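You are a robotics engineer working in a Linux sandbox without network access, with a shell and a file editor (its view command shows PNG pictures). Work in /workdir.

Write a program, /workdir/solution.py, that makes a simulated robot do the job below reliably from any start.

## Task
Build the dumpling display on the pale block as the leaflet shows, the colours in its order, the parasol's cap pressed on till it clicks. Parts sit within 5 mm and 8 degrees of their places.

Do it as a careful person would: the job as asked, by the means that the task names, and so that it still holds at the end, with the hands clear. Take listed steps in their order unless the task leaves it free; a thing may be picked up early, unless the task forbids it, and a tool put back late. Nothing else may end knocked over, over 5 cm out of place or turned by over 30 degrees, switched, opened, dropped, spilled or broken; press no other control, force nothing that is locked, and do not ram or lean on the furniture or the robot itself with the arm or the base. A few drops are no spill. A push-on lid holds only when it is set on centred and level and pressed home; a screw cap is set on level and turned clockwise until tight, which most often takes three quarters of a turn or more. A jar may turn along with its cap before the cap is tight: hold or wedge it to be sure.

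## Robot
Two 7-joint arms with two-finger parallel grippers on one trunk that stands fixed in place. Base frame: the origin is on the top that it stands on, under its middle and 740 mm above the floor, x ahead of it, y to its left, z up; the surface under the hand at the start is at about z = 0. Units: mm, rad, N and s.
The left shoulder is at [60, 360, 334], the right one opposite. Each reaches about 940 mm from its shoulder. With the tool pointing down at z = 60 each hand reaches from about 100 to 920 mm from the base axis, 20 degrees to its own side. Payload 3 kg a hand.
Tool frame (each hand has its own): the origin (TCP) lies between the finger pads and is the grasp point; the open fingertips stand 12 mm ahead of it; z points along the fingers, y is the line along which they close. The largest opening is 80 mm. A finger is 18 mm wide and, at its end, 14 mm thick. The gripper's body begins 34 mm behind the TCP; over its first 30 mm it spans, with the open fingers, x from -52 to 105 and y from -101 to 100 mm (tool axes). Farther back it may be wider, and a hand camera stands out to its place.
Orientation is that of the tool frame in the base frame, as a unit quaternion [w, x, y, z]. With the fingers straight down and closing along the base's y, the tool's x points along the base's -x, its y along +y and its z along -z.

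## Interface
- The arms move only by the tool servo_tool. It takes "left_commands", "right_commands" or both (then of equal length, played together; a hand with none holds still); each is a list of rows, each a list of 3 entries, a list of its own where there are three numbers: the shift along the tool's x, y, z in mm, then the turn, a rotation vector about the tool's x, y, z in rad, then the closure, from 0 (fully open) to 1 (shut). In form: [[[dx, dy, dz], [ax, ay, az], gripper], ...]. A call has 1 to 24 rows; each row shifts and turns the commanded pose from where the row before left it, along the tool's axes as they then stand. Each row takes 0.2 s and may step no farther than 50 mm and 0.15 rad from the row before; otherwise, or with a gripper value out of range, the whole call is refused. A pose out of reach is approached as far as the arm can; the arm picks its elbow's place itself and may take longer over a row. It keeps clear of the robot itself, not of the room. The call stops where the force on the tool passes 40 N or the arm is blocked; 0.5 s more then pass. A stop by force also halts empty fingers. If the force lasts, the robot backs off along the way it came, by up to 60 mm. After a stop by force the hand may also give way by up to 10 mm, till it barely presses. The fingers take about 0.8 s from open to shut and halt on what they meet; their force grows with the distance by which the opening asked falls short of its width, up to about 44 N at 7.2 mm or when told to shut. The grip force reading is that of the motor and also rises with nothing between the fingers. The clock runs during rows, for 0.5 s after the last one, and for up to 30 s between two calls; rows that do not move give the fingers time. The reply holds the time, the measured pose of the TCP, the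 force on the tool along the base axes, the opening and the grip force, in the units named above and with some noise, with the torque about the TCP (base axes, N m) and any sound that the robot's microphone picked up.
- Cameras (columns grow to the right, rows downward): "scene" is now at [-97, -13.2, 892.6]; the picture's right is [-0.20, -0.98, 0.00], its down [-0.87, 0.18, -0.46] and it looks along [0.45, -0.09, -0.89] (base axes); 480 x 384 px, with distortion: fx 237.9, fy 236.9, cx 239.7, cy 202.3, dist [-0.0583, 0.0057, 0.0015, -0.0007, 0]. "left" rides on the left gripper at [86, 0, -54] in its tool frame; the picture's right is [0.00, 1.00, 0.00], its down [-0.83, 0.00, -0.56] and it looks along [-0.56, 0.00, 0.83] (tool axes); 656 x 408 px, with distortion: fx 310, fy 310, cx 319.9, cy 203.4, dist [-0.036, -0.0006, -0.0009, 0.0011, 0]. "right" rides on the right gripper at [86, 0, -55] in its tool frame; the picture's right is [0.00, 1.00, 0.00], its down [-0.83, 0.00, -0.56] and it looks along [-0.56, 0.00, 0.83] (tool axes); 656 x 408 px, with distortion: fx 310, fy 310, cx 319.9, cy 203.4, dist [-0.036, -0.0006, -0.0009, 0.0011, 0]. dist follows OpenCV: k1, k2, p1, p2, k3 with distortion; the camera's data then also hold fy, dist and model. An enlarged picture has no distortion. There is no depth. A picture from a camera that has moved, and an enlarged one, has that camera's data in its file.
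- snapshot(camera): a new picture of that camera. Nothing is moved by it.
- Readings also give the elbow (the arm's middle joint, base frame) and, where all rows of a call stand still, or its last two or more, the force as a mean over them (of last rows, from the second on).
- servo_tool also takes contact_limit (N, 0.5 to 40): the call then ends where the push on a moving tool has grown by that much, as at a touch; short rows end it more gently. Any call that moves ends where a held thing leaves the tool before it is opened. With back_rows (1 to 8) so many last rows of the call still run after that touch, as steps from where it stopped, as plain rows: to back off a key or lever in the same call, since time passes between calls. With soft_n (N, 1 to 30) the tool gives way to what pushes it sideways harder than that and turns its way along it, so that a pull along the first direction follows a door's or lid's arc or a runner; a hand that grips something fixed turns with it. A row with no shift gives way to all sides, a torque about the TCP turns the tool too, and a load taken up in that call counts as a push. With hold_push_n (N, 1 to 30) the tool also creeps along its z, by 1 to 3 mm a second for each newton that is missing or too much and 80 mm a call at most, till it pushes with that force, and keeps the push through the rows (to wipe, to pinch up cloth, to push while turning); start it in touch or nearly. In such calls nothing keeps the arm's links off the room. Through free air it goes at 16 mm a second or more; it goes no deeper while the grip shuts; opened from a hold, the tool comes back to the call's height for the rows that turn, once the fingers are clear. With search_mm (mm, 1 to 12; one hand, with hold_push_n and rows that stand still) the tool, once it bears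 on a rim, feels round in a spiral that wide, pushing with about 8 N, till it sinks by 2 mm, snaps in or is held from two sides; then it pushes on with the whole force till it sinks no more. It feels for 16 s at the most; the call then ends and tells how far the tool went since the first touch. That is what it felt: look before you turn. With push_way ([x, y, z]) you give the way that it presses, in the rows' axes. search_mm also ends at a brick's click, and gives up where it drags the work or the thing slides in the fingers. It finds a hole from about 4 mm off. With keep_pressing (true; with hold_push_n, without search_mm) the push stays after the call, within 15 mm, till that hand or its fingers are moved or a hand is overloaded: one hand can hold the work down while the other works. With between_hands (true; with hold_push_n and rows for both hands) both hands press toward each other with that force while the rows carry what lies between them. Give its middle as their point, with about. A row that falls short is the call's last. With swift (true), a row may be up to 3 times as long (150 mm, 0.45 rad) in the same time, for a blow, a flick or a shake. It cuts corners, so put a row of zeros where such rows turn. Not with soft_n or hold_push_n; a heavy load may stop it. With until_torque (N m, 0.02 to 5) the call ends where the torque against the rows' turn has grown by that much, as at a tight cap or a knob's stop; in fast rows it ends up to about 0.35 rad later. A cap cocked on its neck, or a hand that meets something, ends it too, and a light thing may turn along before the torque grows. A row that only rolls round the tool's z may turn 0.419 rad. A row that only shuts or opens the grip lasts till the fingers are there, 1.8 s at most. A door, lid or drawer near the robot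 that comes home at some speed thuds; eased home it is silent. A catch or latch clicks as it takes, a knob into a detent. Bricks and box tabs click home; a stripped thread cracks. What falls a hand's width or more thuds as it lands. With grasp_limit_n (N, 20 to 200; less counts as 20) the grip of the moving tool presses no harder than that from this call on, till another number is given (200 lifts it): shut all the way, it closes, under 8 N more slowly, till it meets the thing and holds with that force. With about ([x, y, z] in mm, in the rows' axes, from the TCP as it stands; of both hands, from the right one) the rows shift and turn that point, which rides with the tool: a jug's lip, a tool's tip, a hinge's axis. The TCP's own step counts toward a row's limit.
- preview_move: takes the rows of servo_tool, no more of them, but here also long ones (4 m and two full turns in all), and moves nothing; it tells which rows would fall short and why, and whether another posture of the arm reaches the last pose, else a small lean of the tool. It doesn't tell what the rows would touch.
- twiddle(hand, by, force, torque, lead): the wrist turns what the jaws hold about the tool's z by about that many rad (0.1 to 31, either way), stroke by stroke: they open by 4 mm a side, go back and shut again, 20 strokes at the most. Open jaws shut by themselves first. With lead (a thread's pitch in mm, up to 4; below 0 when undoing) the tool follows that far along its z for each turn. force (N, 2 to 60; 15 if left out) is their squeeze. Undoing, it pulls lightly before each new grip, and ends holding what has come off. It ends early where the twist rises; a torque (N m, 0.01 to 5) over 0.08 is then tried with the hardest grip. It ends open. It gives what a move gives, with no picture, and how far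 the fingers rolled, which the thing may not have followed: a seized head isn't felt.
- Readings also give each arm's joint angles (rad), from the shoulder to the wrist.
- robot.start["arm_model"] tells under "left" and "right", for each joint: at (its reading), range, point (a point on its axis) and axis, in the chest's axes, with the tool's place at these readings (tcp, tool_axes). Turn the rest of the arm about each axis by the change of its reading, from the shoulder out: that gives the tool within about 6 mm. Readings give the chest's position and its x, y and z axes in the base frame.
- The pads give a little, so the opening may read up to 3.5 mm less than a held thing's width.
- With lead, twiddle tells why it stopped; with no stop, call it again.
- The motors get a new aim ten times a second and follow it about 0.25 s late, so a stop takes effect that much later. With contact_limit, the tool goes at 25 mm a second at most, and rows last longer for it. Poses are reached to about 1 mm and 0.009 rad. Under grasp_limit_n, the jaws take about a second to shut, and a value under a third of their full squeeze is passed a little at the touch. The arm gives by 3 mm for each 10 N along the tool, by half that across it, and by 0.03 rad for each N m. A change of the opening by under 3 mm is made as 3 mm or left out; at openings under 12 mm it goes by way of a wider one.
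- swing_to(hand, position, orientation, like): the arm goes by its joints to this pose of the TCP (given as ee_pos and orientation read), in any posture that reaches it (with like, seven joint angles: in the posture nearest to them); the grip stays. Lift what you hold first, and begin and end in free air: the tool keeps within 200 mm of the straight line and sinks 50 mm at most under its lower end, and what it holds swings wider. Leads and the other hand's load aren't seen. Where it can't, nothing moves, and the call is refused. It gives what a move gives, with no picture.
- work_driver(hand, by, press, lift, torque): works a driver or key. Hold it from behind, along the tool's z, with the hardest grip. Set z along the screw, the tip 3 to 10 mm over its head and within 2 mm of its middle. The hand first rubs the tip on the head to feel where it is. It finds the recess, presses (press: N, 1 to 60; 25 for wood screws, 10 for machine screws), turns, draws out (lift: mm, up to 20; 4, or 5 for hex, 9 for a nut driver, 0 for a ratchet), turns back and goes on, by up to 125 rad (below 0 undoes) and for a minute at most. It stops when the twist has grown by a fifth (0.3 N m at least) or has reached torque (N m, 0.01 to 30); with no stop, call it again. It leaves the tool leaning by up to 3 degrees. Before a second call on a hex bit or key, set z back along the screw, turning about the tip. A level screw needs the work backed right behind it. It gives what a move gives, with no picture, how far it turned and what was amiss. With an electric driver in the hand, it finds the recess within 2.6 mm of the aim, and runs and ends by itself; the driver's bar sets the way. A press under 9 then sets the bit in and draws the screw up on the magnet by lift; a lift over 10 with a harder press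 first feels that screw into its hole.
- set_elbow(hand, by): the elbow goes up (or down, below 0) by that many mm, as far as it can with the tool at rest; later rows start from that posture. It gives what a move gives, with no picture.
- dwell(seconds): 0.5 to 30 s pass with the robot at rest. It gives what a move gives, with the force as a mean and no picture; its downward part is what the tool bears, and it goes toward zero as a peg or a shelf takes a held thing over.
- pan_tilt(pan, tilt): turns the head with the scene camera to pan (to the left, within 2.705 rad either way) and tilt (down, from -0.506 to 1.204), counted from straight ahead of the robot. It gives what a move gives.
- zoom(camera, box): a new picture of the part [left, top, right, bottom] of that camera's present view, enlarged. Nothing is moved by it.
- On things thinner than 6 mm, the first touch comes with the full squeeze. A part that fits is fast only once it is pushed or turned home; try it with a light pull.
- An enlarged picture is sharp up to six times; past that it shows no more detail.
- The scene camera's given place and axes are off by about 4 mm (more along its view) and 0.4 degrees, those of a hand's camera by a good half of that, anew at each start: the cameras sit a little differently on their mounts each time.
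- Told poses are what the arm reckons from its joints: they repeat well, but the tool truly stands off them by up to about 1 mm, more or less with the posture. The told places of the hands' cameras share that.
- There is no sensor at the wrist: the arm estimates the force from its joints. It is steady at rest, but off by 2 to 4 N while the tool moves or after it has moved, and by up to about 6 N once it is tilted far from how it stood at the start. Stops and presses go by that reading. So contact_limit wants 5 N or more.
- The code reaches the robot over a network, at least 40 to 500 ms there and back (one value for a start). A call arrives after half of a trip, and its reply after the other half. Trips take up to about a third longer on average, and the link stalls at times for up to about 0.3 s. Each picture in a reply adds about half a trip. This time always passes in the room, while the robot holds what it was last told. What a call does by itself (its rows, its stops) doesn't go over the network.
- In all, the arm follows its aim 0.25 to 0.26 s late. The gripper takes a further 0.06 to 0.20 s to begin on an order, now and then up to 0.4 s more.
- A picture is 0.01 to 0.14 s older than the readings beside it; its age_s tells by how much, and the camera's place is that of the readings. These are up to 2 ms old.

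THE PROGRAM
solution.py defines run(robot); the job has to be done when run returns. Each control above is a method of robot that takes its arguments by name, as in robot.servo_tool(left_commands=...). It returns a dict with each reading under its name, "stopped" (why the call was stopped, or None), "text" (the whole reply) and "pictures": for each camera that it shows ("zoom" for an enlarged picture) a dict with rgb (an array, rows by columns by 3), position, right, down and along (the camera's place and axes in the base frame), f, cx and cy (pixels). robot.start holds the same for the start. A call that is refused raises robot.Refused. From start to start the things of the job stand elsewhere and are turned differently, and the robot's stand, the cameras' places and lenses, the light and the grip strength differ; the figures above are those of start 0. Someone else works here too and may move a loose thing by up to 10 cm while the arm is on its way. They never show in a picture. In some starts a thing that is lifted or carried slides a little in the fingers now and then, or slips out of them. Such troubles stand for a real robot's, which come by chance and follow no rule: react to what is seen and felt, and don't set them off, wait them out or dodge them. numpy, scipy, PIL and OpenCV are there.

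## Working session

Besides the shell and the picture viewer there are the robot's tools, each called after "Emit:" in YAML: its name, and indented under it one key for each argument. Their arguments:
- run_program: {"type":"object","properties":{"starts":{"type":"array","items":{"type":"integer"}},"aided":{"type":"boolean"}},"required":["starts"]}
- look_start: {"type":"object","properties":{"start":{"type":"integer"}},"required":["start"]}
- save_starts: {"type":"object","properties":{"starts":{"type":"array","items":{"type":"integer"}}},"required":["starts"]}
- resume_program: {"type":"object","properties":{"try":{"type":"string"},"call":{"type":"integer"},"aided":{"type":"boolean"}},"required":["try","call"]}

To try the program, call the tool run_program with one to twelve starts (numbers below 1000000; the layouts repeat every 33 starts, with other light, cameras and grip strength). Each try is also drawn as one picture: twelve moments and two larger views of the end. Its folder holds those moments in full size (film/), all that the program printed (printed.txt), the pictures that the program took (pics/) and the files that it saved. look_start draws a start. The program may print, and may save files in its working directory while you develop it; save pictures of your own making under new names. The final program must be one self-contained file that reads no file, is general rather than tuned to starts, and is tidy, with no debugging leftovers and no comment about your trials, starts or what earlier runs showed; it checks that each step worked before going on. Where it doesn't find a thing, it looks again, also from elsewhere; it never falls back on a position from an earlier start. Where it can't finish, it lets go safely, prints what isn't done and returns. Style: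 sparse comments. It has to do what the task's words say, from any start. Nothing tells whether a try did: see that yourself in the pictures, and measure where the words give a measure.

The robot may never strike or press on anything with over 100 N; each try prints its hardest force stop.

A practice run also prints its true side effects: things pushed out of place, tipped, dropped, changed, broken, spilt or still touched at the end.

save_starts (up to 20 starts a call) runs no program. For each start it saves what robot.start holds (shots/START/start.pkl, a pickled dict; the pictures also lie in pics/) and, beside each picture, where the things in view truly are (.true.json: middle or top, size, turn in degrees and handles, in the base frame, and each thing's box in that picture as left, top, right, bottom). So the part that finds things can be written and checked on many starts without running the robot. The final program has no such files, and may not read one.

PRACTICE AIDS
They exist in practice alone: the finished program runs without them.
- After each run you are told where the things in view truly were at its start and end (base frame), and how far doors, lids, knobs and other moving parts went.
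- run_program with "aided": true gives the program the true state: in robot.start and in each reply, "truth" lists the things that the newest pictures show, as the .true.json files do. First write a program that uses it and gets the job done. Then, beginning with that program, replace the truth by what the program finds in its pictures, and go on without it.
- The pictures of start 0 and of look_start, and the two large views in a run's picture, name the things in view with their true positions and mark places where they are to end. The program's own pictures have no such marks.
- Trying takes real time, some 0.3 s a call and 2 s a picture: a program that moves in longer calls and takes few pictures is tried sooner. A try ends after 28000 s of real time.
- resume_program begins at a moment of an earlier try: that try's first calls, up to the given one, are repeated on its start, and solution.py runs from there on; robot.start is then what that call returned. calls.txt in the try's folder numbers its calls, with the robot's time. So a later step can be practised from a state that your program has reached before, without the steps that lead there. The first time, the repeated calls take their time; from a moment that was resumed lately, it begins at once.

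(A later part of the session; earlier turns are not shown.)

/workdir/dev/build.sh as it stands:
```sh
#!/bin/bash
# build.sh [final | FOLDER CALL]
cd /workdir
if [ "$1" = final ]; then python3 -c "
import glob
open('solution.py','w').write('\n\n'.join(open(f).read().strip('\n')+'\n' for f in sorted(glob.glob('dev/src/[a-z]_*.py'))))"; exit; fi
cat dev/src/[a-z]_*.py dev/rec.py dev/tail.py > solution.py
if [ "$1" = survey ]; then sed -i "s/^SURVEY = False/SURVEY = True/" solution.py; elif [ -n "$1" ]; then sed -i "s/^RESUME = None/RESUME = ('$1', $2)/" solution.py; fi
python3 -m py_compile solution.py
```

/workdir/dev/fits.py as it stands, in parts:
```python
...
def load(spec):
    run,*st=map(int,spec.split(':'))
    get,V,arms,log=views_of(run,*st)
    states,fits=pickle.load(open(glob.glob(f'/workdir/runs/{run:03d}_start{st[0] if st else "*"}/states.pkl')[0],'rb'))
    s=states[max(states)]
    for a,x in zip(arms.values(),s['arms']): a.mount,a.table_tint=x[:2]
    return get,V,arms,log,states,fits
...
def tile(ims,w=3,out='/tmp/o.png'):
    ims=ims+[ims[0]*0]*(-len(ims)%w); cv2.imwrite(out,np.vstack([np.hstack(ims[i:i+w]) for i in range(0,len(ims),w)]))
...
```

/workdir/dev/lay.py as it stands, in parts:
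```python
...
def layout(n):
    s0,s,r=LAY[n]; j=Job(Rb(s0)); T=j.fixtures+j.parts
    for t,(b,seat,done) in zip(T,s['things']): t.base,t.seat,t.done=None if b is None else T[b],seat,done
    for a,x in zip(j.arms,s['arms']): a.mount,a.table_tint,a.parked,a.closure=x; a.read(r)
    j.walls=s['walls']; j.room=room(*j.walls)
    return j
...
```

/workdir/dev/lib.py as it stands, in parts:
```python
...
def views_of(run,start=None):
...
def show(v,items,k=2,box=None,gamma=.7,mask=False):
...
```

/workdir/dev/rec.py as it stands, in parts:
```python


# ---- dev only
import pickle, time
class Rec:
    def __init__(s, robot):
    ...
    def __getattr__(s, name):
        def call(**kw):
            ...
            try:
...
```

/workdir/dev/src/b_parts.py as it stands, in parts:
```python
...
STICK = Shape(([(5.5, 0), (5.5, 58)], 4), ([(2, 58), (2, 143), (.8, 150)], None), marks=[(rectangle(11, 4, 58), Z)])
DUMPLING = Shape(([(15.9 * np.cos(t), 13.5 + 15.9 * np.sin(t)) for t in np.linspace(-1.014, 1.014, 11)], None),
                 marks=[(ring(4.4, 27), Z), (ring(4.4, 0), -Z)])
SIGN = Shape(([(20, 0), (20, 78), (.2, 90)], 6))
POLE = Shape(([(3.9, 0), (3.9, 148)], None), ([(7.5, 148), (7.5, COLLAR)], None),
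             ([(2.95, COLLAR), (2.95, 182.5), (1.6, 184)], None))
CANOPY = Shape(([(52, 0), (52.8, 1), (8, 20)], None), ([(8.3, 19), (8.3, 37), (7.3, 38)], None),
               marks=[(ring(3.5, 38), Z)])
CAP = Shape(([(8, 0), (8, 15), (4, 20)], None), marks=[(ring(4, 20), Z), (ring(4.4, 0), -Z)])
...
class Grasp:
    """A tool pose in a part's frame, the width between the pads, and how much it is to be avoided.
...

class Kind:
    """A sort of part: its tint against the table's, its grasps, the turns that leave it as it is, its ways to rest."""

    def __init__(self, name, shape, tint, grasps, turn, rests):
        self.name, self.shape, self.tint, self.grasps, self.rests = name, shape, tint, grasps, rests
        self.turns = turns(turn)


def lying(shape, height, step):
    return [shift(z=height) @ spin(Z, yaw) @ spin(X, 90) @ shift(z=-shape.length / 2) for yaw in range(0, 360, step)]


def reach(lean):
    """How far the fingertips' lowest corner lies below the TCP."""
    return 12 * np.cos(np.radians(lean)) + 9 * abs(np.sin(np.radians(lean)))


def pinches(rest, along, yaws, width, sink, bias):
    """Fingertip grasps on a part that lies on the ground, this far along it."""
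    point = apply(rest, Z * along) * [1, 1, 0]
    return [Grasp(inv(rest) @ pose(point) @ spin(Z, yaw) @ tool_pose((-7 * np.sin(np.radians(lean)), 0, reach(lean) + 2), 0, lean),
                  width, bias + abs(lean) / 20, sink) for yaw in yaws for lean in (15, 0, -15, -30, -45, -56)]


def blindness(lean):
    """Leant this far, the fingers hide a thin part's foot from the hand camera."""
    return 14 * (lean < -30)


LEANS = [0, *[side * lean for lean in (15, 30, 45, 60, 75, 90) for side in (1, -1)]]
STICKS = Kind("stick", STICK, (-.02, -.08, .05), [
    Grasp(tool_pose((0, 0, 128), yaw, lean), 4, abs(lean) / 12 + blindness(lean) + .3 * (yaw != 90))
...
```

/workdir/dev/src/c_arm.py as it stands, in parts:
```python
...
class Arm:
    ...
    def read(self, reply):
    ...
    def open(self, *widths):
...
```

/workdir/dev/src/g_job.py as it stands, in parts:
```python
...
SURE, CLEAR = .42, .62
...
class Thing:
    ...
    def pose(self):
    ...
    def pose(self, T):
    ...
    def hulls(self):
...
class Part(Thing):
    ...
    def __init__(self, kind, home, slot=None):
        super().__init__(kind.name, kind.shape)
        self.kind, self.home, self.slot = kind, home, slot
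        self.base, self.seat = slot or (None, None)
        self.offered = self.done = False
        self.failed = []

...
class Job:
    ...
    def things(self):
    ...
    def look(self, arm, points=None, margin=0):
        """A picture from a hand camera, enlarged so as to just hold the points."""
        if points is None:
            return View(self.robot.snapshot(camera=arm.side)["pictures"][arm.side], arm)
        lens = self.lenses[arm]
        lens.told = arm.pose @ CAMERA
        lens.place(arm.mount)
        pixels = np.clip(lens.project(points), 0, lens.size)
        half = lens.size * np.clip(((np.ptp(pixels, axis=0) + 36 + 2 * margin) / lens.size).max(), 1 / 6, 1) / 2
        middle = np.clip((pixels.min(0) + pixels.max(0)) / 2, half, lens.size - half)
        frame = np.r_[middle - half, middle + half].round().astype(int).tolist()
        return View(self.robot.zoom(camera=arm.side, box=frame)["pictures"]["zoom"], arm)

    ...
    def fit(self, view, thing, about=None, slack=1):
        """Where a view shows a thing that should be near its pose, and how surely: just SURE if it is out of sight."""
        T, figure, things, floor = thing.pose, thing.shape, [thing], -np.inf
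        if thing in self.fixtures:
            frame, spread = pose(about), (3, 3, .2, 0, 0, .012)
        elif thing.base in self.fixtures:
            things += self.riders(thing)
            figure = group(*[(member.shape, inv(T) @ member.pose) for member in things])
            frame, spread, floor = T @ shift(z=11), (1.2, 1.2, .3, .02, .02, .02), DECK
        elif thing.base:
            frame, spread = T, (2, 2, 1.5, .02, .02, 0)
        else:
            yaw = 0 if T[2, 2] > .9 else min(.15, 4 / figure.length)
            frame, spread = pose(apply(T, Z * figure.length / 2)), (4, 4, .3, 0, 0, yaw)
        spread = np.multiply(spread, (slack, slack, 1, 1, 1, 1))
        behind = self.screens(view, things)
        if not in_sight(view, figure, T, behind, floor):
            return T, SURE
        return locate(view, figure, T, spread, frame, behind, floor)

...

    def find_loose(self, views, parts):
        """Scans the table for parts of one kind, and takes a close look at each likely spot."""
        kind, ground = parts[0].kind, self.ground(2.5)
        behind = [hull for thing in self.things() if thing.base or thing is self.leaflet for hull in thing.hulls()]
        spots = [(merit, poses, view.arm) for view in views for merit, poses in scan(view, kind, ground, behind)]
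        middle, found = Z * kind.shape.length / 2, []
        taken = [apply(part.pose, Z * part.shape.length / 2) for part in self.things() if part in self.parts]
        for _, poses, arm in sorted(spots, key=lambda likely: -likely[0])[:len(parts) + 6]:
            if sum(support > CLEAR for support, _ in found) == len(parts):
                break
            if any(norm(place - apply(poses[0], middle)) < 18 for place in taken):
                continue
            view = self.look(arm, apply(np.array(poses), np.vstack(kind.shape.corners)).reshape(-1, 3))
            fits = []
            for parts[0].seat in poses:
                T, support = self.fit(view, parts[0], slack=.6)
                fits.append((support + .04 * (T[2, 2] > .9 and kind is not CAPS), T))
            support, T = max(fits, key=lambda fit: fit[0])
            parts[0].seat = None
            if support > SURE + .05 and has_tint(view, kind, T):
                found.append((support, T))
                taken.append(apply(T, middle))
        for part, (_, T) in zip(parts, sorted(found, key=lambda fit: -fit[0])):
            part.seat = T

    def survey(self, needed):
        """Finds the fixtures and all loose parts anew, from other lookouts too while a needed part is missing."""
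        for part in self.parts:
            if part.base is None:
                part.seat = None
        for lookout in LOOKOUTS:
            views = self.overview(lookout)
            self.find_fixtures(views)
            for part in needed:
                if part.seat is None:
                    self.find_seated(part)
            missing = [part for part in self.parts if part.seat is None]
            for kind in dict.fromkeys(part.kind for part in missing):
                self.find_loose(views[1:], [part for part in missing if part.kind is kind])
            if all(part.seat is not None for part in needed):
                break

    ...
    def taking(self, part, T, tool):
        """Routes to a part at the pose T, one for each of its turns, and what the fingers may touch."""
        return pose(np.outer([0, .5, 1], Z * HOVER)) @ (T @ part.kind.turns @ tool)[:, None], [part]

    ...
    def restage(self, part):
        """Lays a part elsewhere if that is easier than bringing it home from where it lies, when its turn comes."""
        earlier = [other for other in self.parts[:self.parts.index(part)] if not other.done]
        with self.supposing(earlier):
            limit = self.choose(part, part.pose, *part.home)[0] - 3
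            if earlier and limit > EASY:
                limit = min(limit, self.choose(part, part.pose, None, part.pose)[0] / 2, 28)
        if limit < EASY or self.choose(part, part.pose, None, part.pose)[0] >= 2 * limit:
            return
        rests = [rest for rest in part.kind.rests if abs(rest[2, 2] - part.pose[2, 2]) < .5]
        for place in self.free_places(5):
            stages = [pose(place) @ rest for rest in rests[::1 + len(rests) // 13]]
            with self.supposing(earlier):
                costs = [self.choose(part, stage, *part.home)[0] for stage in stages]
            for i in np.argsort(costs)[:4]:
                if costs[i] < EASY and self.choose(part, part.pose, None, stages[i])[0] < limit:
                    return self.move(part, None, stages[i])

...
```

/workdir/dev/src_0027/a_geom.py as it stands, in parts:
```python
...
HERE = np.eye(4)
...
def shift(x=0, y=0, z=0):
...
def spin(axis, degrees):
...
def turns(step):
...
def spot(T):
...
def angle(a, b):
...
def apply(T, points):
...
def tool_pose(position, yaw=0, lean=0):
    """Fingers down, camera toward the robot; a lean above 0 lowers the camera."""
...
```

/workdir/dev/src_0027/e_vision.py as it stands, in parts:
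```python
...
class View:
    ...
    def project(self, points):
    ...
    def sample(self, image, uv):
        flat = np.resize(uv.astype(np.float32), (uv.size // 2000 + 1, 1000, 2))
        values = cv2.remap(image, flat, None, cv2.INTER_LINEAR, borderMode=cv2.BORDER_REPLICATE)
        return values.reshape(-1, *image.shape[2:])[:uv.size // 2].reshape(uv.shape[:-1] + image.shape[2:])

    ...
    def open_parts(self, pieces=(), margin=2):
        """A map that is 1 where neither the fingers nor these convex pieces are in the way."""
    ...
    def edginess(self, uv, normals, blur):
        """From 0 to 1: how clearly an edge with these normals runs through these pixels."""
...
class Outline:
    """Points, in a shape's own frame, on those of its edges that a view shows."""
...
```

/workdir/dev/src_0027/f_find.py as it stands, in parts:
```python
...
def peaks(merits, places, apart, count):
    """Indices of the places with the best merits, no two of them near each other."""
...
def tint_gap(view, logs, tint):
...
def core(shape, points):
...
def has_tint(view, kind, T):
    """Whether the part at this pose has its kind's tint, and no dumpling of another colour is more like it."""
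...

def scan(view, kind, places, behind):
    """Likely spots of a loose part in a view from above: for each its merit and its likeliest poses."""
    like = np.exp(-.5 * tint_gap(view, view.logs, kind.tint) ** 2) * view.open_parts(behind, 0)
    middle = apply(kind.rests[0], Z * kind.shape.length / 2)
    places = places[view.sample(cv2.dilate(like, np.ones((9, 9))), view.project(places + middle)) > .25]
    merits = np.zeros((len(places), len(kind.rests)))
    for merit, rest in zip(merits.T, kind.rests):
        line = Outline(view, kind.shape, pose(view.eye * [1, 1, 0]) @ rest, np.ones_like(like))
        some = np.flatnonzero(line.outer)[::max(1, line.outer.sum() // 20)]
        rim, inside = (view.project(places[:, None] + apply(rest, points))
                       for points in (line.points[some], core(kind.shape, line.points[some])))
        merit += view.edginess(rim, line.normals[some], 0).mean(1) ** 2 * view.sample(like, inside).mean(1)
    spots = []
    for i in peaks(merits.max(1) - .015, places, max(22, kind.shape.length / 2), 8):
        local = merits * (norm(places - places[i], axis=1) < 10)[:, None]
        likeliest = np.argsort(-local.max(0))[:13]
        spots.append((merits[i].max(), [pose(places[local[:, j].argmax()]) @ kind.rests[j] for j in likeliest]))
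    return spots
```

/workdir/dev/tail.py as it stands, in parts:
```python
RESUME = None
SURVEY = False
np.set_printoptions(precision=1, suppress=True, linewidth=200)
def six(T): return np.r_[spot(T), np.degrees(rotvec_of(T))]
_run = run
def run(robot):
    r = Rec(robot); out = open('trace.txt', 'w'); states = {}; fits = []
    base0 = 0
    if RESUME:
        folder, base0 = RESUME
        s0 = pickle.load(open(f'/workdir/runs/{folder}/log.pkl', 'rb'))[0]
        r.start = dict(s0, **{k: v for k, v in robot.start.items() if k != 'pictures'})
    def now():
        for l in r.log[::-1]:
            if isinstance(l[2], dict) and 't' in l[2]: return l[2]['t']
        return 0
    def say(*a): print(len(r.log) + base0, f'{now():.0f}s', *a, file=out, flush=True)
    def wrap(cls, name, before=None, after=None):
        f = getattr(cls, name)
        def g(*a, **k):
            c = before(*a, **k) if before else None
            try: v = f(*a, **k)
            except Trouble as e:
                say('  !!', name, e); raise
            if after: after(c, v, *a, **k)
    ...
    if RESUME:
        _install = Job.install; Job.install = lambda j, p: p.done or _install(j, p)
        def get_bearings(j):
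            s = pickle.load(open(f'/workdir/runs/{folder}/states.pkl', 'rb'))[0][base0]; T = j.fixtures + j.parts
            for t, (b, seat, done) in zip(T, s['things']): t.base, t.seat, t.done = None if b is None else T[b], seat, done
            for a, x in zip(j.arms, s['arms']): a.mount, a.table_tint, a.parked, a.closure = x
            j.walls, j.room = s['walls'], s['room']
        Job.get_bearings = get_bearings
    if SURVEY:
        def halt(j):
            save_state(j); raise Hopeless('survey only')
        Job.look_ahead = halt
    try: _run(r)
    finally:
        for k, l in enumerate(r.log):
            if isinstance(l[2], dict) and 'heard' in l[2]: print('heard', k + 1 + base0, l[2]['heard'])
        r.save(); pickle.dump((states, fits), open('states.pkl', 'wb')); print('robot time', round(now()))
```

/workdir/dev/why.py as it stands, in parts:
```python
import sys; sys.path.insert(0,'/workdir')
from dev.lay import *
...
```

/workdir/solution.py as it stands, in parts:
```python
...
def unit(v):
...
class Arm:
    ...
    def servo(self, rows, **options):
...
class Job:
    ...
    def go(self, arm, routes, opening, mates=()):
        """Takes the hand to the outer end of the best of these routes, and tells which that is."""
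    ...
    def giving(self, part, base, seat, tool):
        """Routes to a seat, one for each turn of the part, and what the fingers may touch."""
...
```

View /tmp/o.png

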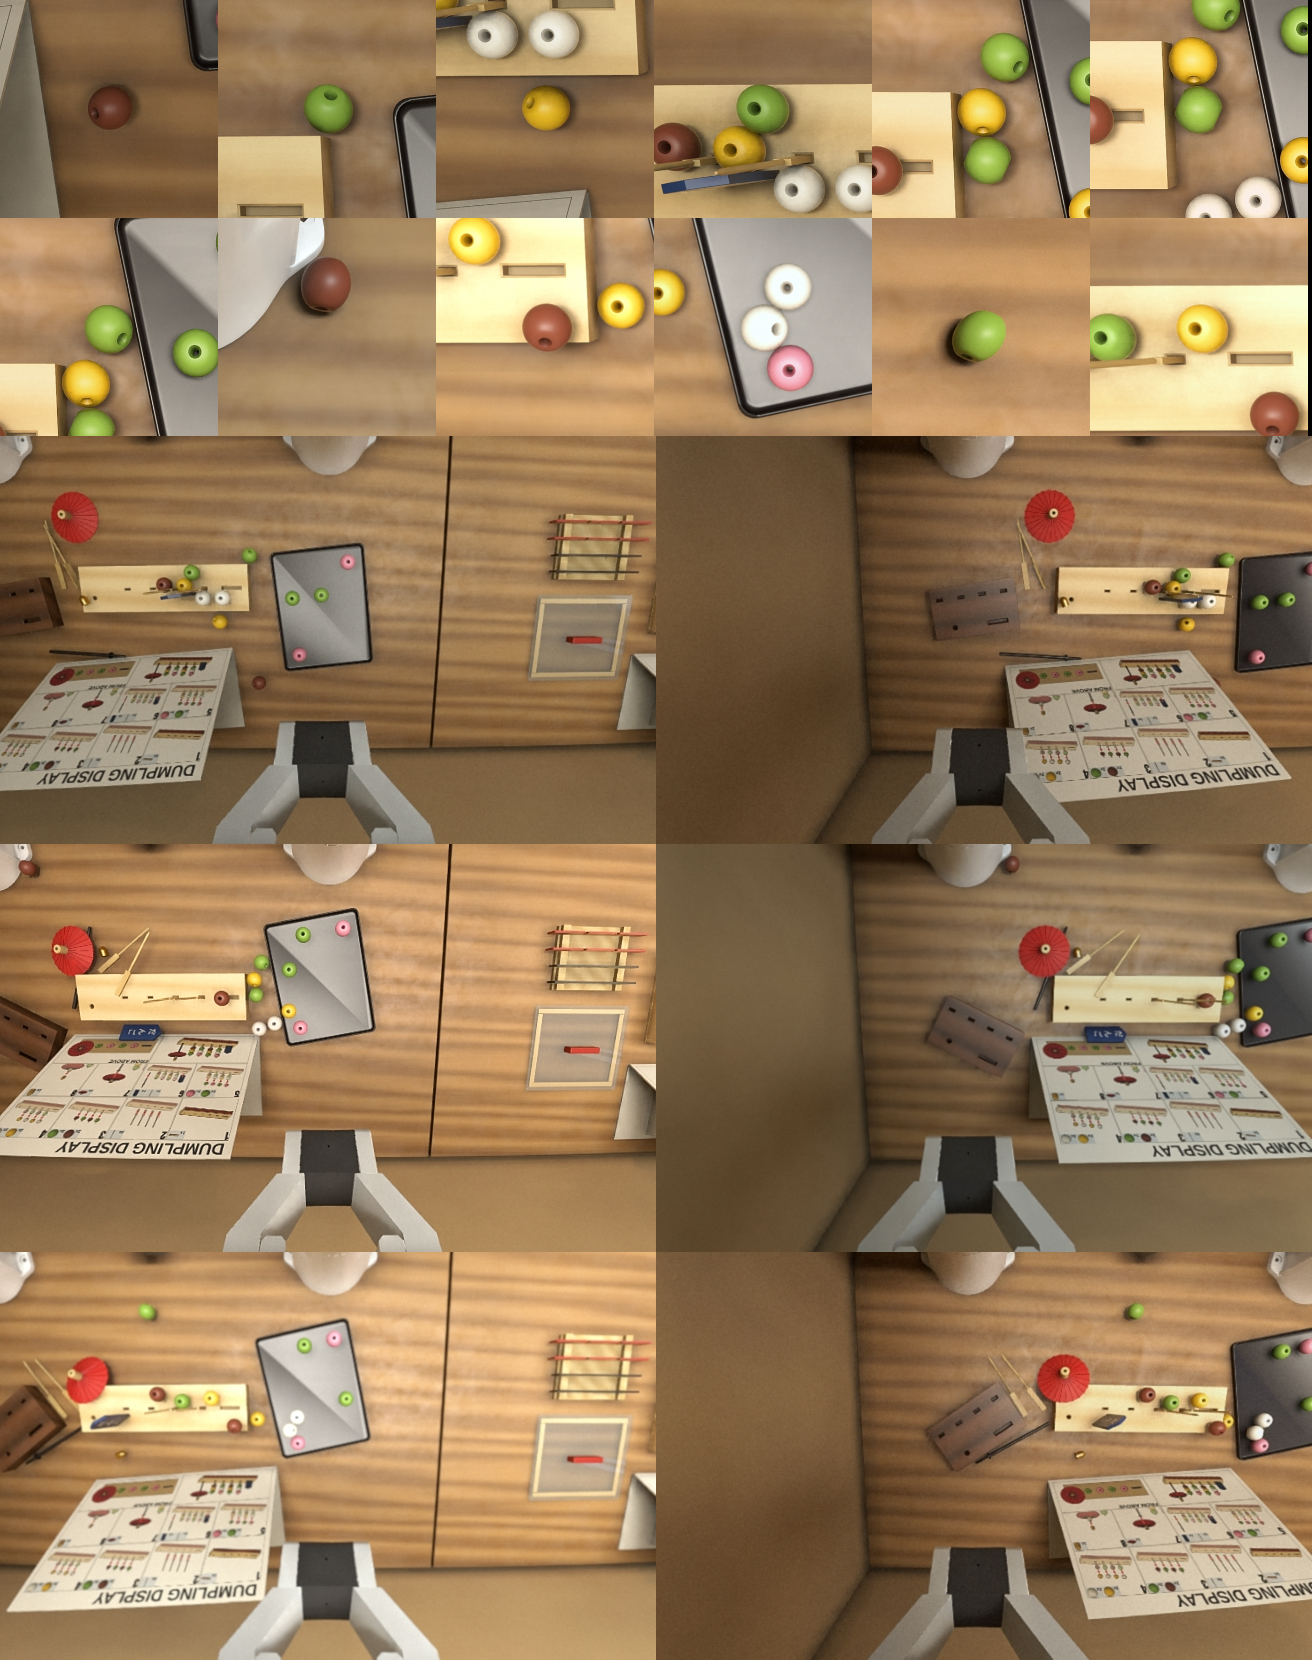

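```bash
cd /workdir && python3 - <<'E'
import sys; sys.path.insert(0,'/workdir')
from dev.fits import *
ims=[]
get,V,arms,log=views_of(31,28)
k=[c for c in V if log[c-1][0]=='snapshot'][-2:]
for c,(u,v) in zip(k,((110,168),(452,166))): ims.append(cv2.resize(get(c).rgb[v-30:v+30,u-30:u+30,::-1],(300,300),interpolation=cv2.INTER_CUBIC))
# views of the sign in the rack or block from either side
for spec in ('25:12','25:19','25:21','23:7'):
    get,V,arms,log,states,fits=load(spec)
    F=[f for f in fits if f[1]=='sign']
    T=F[-1][3]; best={}
    for c in V:
        if c<F[-1][0]: continue
        v=get(c)
        if not v.arm: continue
        e=apply(inv(T),v.eye)-[0,0,50]; uv=v.project(apply(T,Z*50))
        if (uv>30).all() and (uv<v.size-30).all():
            s=np.sign(e[1]); m=abs(e[1])/norm(e)**2*v.focal[0]
            if m>best.get(s,(0,))[0]: best[s]=(m,c,uv,int(60*v.focal[0]/norm(e)))
    for s,(m,c,uv,h) in best.items():
        im=cv2.getRectSubPix(get(c).rgb[:,:,::-1].copy(),(2*h,2*h),tuple(map(float,uv))); im=cv2.resize(im,(300,300)); cv2.putText(im,f'{spec} {s}',(5,20),0,.6,(255,255,0),2); ims.append(im)
tile(ims,5)
E
```

```text
(no output)
```

View /tmp/o.png

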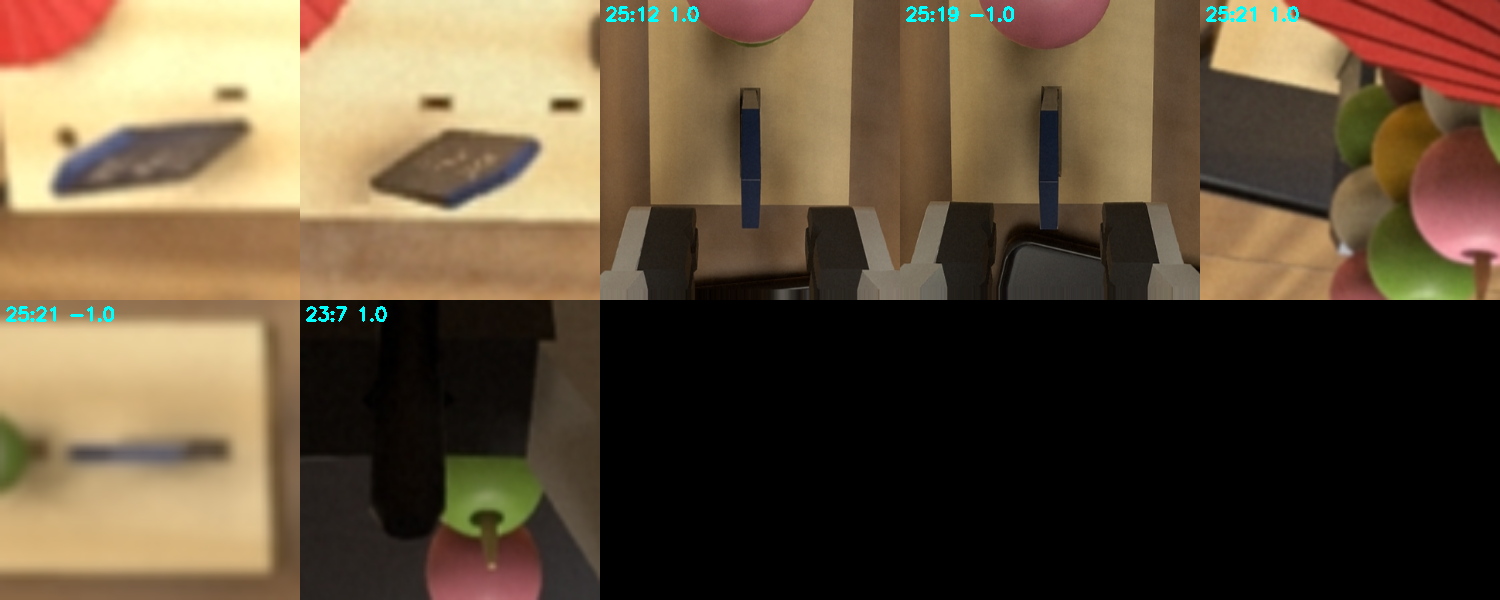

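```bash
cd /workdir && python3 - <<'E'
from dev.ed import *
sub(B,"class Kind:","def reach(lean)",'''class Kind:
    """A sort of part: its tint against the table's, its grasps, and the turn that leaves it as it is.

    It can be laid down in its rests; after a fall it may also be found in the odd ones.
    """

    def __init__(self, name, shape, tint, grasps, turn, rests, odd_rests=()):
        self.name, self.shape, self.tint, self.grasps = name, shape, tint, grasps
        self.turns, self.rests, self.odd_rests = turns(turn), rests, odd_rests


def resting(shape, height, step, tilt=90, roll=0):
    """Poses on level ground, with the middle at this height, turned in steps."""
    return list(shift(z=height) @ turns(step) @ spin(X, tilt) @ spin(Z, roll) @ shift(z=-shape.length / 2))


''')
sub(B,"def pinches(","def blindness",'''def pinches(rest, along, yaws, width, sink):
    """Fingertip grasps on a part that lies on the ground, this far along it."""
    foot = inv(rest) @ pose(apply(rest, Z * along) * [1, 1, 0])
    return [Grasp(foot @ spin(Z, yaw) @ tool_pose((-7 * np.sin(np.radians(lean)), 0, reach(lean) + 2), 0, lean),
                  width, 8 + abs(lean) / 20, sink) for yaw in yaws for lean in (15, 0, -15, -30, -45, -56)]


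''')
sub(B,"STICKS = Kind",None,'''FALLEN_STICK, FALLEN_SIGN, FALLEN_CAP = resting(STICK, 2, 6), resting(SIGN, 3, 10), resting(CAP, 8, 30)
FALLEN_POLE = resting(POLE, 6.1, 6, tilt=88.6)
STICKS = Kind("stick", STICK, (-.02, -.08, .05), [
    Grasp(tool_pose((0, 0, 128), yaw, lean), 4, abs(lean) / 12 + blindness(lean) + .3 * (yaw != 90))
    for yaw in range(0, 180, 15) for lean in LEANS] + pinches(FALLEN_STICK[0], 128, (90, 270), 4, 2.5),
    180, FALLEN_STICK)
SIGNS = Kind("sign", SIGN, (-.38, .75, -.9), [
    Grasp(tool_pose((x, 0, 74), yaw, lean), 6, abs(lean) / 25 + blindness(lean) / 2 + abs(x) / 20)
    for yaw in (0, 180) for lean in LEANS for x in (-8, 0, 8)] + [
    Grasp(tool_pose((0, 0, 70), yaw, lean), 40, abs(lean) / 25) for yaw in (90, 270) for lean in LEANS]
    + pinches(FALLEN_SIGN[0], 66, (90, 270), 40, 2),
    360, FALLEN_SIGN, resting(SIGN, 20, 10, roll=90) + resting(SIGN, 45, 10, tilt=0)[:18])
POLES = Kind("pole", POLE, (-.05, .15, -1.3), [
    Grasp(tool_pose((0, 0, 168), 0, lean), 6, abs(lean) / 12 + blindness(lean)) for lean in LEANS]
    + pinches(FALLEN_POLE[0], 168, (90, 270), 6, 0), 15, FALLEN_POLE)
CANOPIES = Kind("canopy", CANOPY, (.95, .16, -.8), [
    Grasp(tool_pose((0, 0, 21.5 + reach(lean)), 0, lean), 16.6, abs(lean) / 12) for lean in LEANS[:7]], 15, [HERE])
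CAPS = Kind("cap", CAP, (.13, -.65, -.45), [
    Grasp(tool_pose((np.sign(lean) * (6 - reach(90 - abs(lean))), 0, 14), 0, lean), 16, abs(lean) / 90) for lean in LEANS]
    + pinches(FALLEN_CAP[0], 10, (90, 270), 16, 0) + pinches(FALLEN_CAP[0], 10, (0, 180), 20, 0),
    15, FALLEN_CAP, [HERE])
DUMPLINGS = {colour: Kind(colour + " dumpling", DUMPLING, tint, [
    Grasp(tool_pose((0, 0, 13.5), 0, lean) @ shift(z=-back), 31, abs(lean) / 12 + back / 8)
    for lean in LEANS for back in (4, 7.5)] + [
    Grasp(tool_pose((0, 0, 13.5), yaw, lean) @ shift(z=-7.5), 31, 12)
    for yaw in (0, 5, 10) for lean in (22, 30, -37, -45, -52)],
    15, [HERE], [rest for tilt in (41, 61, 80) for rest in resting(DUMPLING, 15.6, 20, tilt)])
    for colour, tint in [("green", (-.44, -.35, .28)), ("brown", (.24, .13, -.45)), ("white", (-.23, .3, .57)),
                         ("yellow", (-.08, -.65, .38)), ("pink", (.15, .43, .15))]}
''')
rep(B,"width, 8 + abs(lean) / 20, sink)","width, 4 + abs(lean) / 20, sink)")
sub(F,"def scan(",None,'''def scan(view, kind, places, behind):
    """Likely spots of a loose part in a view from above: for each its merit, and poses with the likeliest first."""
    like = np.exp(-.5 * tint_gap(view, view.logs, kind.tint) ** 2) * view.open_parts(behind, 0)
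    rests = [*kind.rests, *kind.odd_rests]
    middle = apply(rests[0], Z * kind.shape.length / 2)
    places = places[view.sample(cv2.dilate(like, np.ones((9, 9))), view.project(places + middle)) > .25]
    merits = np.zeros((len(places), len(rests)), np.float32)
    for k, rest in enumerate(rests):
        line = Outline(view, kind.shape, pose(view.eye * [1, 1, 0]) @ rest, np.ones_like(like))
        some = np.flatnonzero(line.outer)[::max(1, line.outer.sum() // 20)]
        rim, inside = apply(rest, line.points[some]), apply(rest, core(kind.shape, line.points[some]))
        for batch in np.array_split(np.arange(len(places)), len(places) // 4000 + 1):
            edged = view.edginess(view.project(places[batch, None] + rim), line.normals[some], 0).mean(1) ** 2
            batch, edged = batch[edged > .015], edged[edged > .015]
            merits[batch, k] = edged * view.sample(like, view.project(places[batch, None] + inside)).mean(1)
    spots = []
    for i in peaks(merits.max(1) - .015, places, max(22, kind.shape.length / 2), 8):
        around = norm(places - places[i], axis=1) < 10
        local = merits[around] * np.where(np.arange(len(rests)) < len(kind.rests), 2, 1)
        likely = [k for k in np.argsort(-local.max(0)) if local[:, k].max() > local.max() / 6]
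        spots.append((merits[i].max(), [(pose(places[around][local[:, k].argmax()]) @ rests[k], k < len(kind.rests))
                                        for k in likely]))
    return spots
''')
sub(G,"            yaw = 0 if T[2, 2] > .9 else","        spread = np.multiply",'''            turn = 0 if T[2, 2] > .95 and figure is not SIGN else min(.15, 4 / figure.length)
            tilt = turn / 2 if figure is DUMPLING else 0
            frame, spread = pose(apply(T, Z * figure.length / 2)), (4, 4, .3, tilt, tilt, turn)
''')
sub(G,"    def find_loose(","    def survey(",'''    def inspect(self, arm, part, poses):
        """Takes a close look at a spot; gives the pose that fits best and how well, or 0 if the tint is wrong."""
        view = self.look(arm, np.vstack([apply(T, np.vstack(part.shape.corners)) for T, _ in poses]))
        best = 0, None
        for part.seat, usual in poses:
            T, support = self.fit(view, part, slack=.6)
            best = max(best, (support + .04 * usual, T), key=lambda fit: fit[0])
            if best[0] > .8 and part.shape is DUMPLING and usual:
                break
        part.seat = None
        return best if best[0] and has_tint(view, part.kind, best[1]) else (0, None)

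    def find_loose(self, views, parts):
        """Scans the table for parts of one kind, and takes a close look at each likely spot."""
        kind, ground = parts[0].kind, self.ground(2.5)
        behind = [hull for thing in self.things() if thing.base or thing is self.leaflet for hull in thing.hulls()]
        spots = [(merit, poses, view.arm) for view in views for merit, poses in scan(view, kind, ground, behind)]
        middle, found = Z * kind.shape.length / 2, []
        taken = [apply(part.pose, Z * part.shape.length / 2) for part in self.things() if part in self.parts]
        for _, poses, arm in sorted(spots, key=lambda likely: -likely[0])[:len(parts) + 6]:
            if sum(support > CLEAR for support, _ in found) == len(parts):
                break
            if all(norm(place - apply(poses[0][0], middle)) > 18 for place in taken):
                support, T = self.inspect(arm, parts[0], poses)
                if support > SURE + .05:
                    found.append((support, T))
                    taken.append(apply(T, middle))
        for part, (_, T) in zip(parts, sorted(found, key=lambda fit: -fit[0])):
            part.seat = T
            if kind is SIGNS:  # it is alike on both faces
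                part.turns = turns(180)

''')
s=open(G).read().replace("part.kind.turns","part.turns").replace("self.kind, self.home, self.slot = kind, home, slot","self.kind, self.turns, self.home, self.slot = kind, kind.turns, home, slot"); open(G,'w').write(s)
rep(G,"""        rests = [rest for rest in part.kind.rests if abs(rest[2, 2] - part.pose[2, 2]) < .5]
""","""        rests = part.kind.rests
""")
rep(E_,"flat = np.resize(uv.astype(np.float32), (uv.size // 2000 + 1, 1000, 2))","flat = np.resize(uv.astype(np.float32), (uv.size // 2000 + 1, 1000, 2))")
E
python3 - <<'E'
import pickle,glob,numpy as np
S=[]
for f in glob.glob('/workdir/runs/02[4-7]*/states.pkl'):
    st,fits=pickle.load(open(f,'rb')); by={}
    for c,n,T0,T,s in fits:
        if c<min(st) and 'dump' in n and T[2,2]>.9: by[c]=max(by.get(c,0),s)
    S+=list(by.values())
print(len(S),np.percentile(S,[0,1,5,10,25,50,75]).round(2))
E
cat > /tmp/w.py <<'E'
import sys; sys.path.insert(0,'/workdir')
from dev.lay import *
ims=[]
for st,cs in((12,range(213,225)),(20,range(212,224)),(28,range(205,217))):
    get,V,arms,log=views_of(31,st); j=layout(st)
    for a,b in zip(arms.values(),j.arms): a.mount,a.table_tint=b.mount,b.table_tint
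    for p in j.parts: p.base=p.seat=None
    for c in cs:
        v=get(c); t=min([t for t in log[c-1][2]['truth'] if 'dump' in t['name']],key=lambda t:norm(v.project(t['centre'])-v.size/2))
        p=next(p for p in j.parts if p.name==t['name']); g=np.array(t['centre']); g[2]=round((g[2]-14.5)/4)*4; t0=time.time(); R=[]
        for r in [*p.kind.rests,*p.kind.odd_rests]:
            p.seat=pose(g+[1,-1,0])@r; T,s=j.fit(v,p,slack=.6); R.append((s,T))
        p.seat=None; s,T=max(R[1:],key=lambda x:x[0]); print(st,c,t['name'][:5],t['tilt'],f'up {R[0][0]:.2f} odd {s:.2f}',round(angle(T[:3,2],Z)),round(time.time()-t0),end=' | ' if c%2 else '\n')
        if t['tilt']%180: ims.append(cv2.resize(show(v,[(DUMPLING,T)],k=2,box='auto'),(220,220)))
tile(ims,6)
E
python3 - < /tmp/w.py
```

```text
427 [0.28 0.63 0.78 0.82 0.86 0.89 0.93]
12 213 green 0 up 0.95 odd 0.85 69 7 | 12 214 white 0 up 0.76 odd 0.72 75 6
12 215 pink  0 up 0.85 odd 0.74 63 6 | 12 216 brown 41 up 0.64 odd 0.87 41 6
12 217 yello 0 up 0.74 odd 0.70 84 6 | 12 218 green 41 up 0.72 odd 0.91 41 5
12 219 green 180 up 0.89 odd 0.78 74 6 | 12 220 white 0 up 0.82 odd 0.82 78 7
12 221 pink  0 up 0.84 odd 0.79 76 7 | 12 222 brown 0 up 0.80 odd 0.69 83 7
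12 223 yello 41 up 0.71 odd 0.93 41 7 | 12 224 green 0 up 0.95 odd 0.86 60 6
20 212 green 0 up 0.91 odd 0.81 80 4
20 213 white 0 up 0.86 odd 0.80 74 4 | 20 214 pink  0 up 0.89 odd 0.81 86 5
20 215 brown 0 up 0.87 odd 0.71 46 5 | 20 216 yello 61 up 0.67 odd 0.93 62 5
20 217 green 100 up 0.46 odd 0.94 80 4 | 20 218 green 119 up 0.71 odd 0.94 62 4
20 219 white 180 up 0.93 odd 0.86 82 5 | 20 220 pink  0 up 0.96 odd 0.89 75 5
20 221 brown 80 up 0.55 odd 0.90 80 5 | 20 222 yello 0 up 0.97 odd 0.85 41 5
20 223 green 0 up 0.93 odd 0.83 81 5 | 28 205 green 0 up 0.76 odd 0.80 81 5 | 28 206 white 180 up 0.49 odd 0.64 80 5
28 207 pink  0 up 0.85 odd 0.82 89 5 | 28 208 brown 41 up 0.65 odd 0.88 42 5
28 209 yello 0 up 0.84 odd 0.76 35 5 | 28 210 green 0 up 0.90 odd 0.82 59 5
28 211 green 0 up 0.83 odd 0.76 74 5 | 28 212 white 42 up 0.37 odd 0.63 43 5
28 213 pink  0 up 0.87 odd 0.85 83 6 | 28 214 brown 0 up 0.80 odd 0.73 83 7
28 215 yello 0 up 0.87 odd 0.83 77 7 | 28 216 green 80 up 0.61 odd 0.93 80 7
```

View /tmp/o.png

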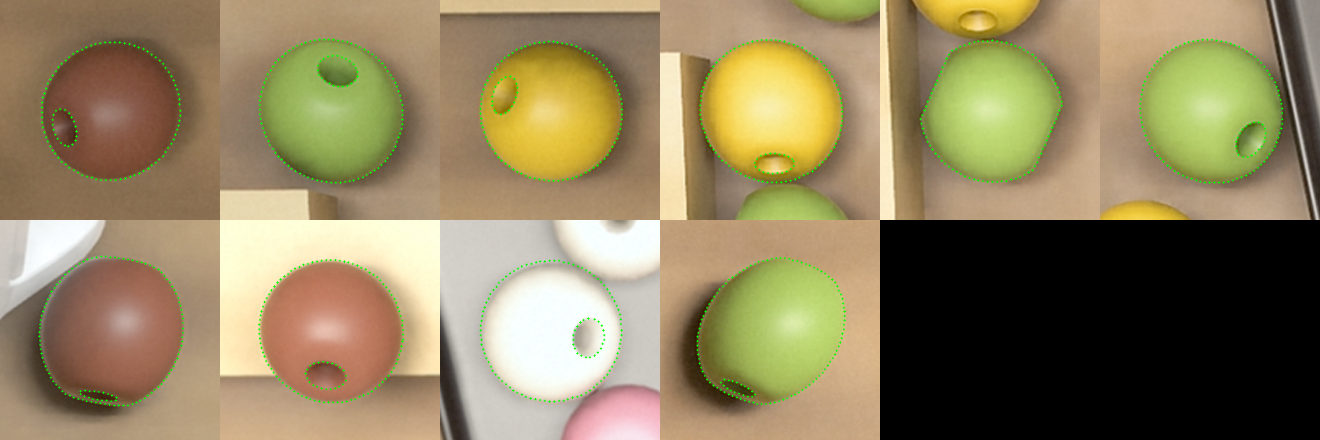

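```bash
cd /workdir && python3 - <<'E'
from dev.ed import *
sub(G,"        best = 0, None\n        for part.seat, usual","    def find_loose",'''        fits = []
        for part.seat, odd in poses:
            T, support = self.fit(view, part, slack=.6)
            fits.append((support - .16 * odd, support, T))
            if part.shape is DUMPLING and not odd and (support > .77 or not part.failed):
                break
        part.seat = None
        _, support, T = max(fits, key=lambda fit: fit[0])
        return support * has_tint(view, part.kind, T), T

''')
rep(G,"if support > SURE + .05:\n                    found","if support > SURE + .02:\n                    found")
rep(F,"k < len(kind.rests))\n","k >= len(kind.rests))\n")
T='/workdir/dev/tail.py'
rep(T,"    if SURVEY:",'''    start = int(os.getcwd().split('start')[-1].split('_')[0])
    if start in DROPS:
        drops, skips = map(list, DROPS[start]); rng = np.random.default_rng(start + SEED); _give = Job.give; _inst = Job.install
        def give(j, arm, base, seat):
            p = arm.held
            if j.parts.index(p) in drops and base is p.home[0]:
                drops.remove(j.parts.index(p)); s = rng.uniform(.15, .8); d = (spot(p.place) - spot(arm.pose @ arm.in_hand)) * [1, 1, 0]
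                top = j.giving(p, *p.home, inv(arm.in_hand))[0][0, -1, 2, 3]
                for extra in (0, 40, 80, 120):
                    try: j.go(arm, (pose(d * s + Z * ((top - arm.pose[2, 3]) * s + extra)) @ arm.pose)[None, None], arm.grasp.opening); break
                    except Trouble: pass
                say('  !! DROP at', spot(arm.pose)); step = arm.pose[:3, :3].T @ (unit(d) * 12 + Z * 4)
                arm.servo([(step, np.zeros(3), 1 - (arm.grasp.width + 6) / 80)] * 3); arm.servo([(np.zeros(3), np.zeros(3), 1.)])
            _give(j, arm, base, seat)
        def inst(j, p):
            if j.parts.index(p) in skips or p.home[0] in j.parts and not p.home[0].done: return
            try: _inst(j, p)
            except Hopeless as e: say('  !! HOPELESS', e)
        Job.give, Job.install = give, inst
    if SURVEY:''')
rep(T,"SURVEY = False\n","SURVEY = False\nimport os\nDROPS, SEED = {}, 0\n")
E
cat > dev/drops.sh <<'E'
#!/bin/bash
# drops.sh 'python dict' SEED
cd /workdir; dev/build.sh $3 $4; python3 - "$1" "$2" <<'P'
import sys
s=open('solution.py').read().replace("DROPS, SEED = {}, 0",f"DROPS, SEED = {sys.argv[1]}, {sys.argv[2]}"); open('solution.py','w').write(s)
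P
python3 -m py_compile solution.py
E
chmod +x dev/drops.sh
dev/drops.sh '{12:([0,2,4,5,6,7],range(8,20)),20:([1,3,4,5,6,7],range(8,20)),28:([16,17,18,19],range(4,16)),27:([16,17,18,19],range(4,16)),49:([],range(4,16)),51:([],range(4,16)),55:([],range(8,20))}' 0; grep -n "DROPS, SEED" solution.py
```

```text
1594:DROPS, SEED = {12:([0,2,4,5,6,7],range(8,20)),20:([1,3,4,5,6,7],range(8,20)),28:([16,17,18,19],range(4,16)),27:([16,17,18,19],range(4,16)),49:([],range(4,16)),51:([],range(4,16)),55:([],range(8,20))}, 0
```

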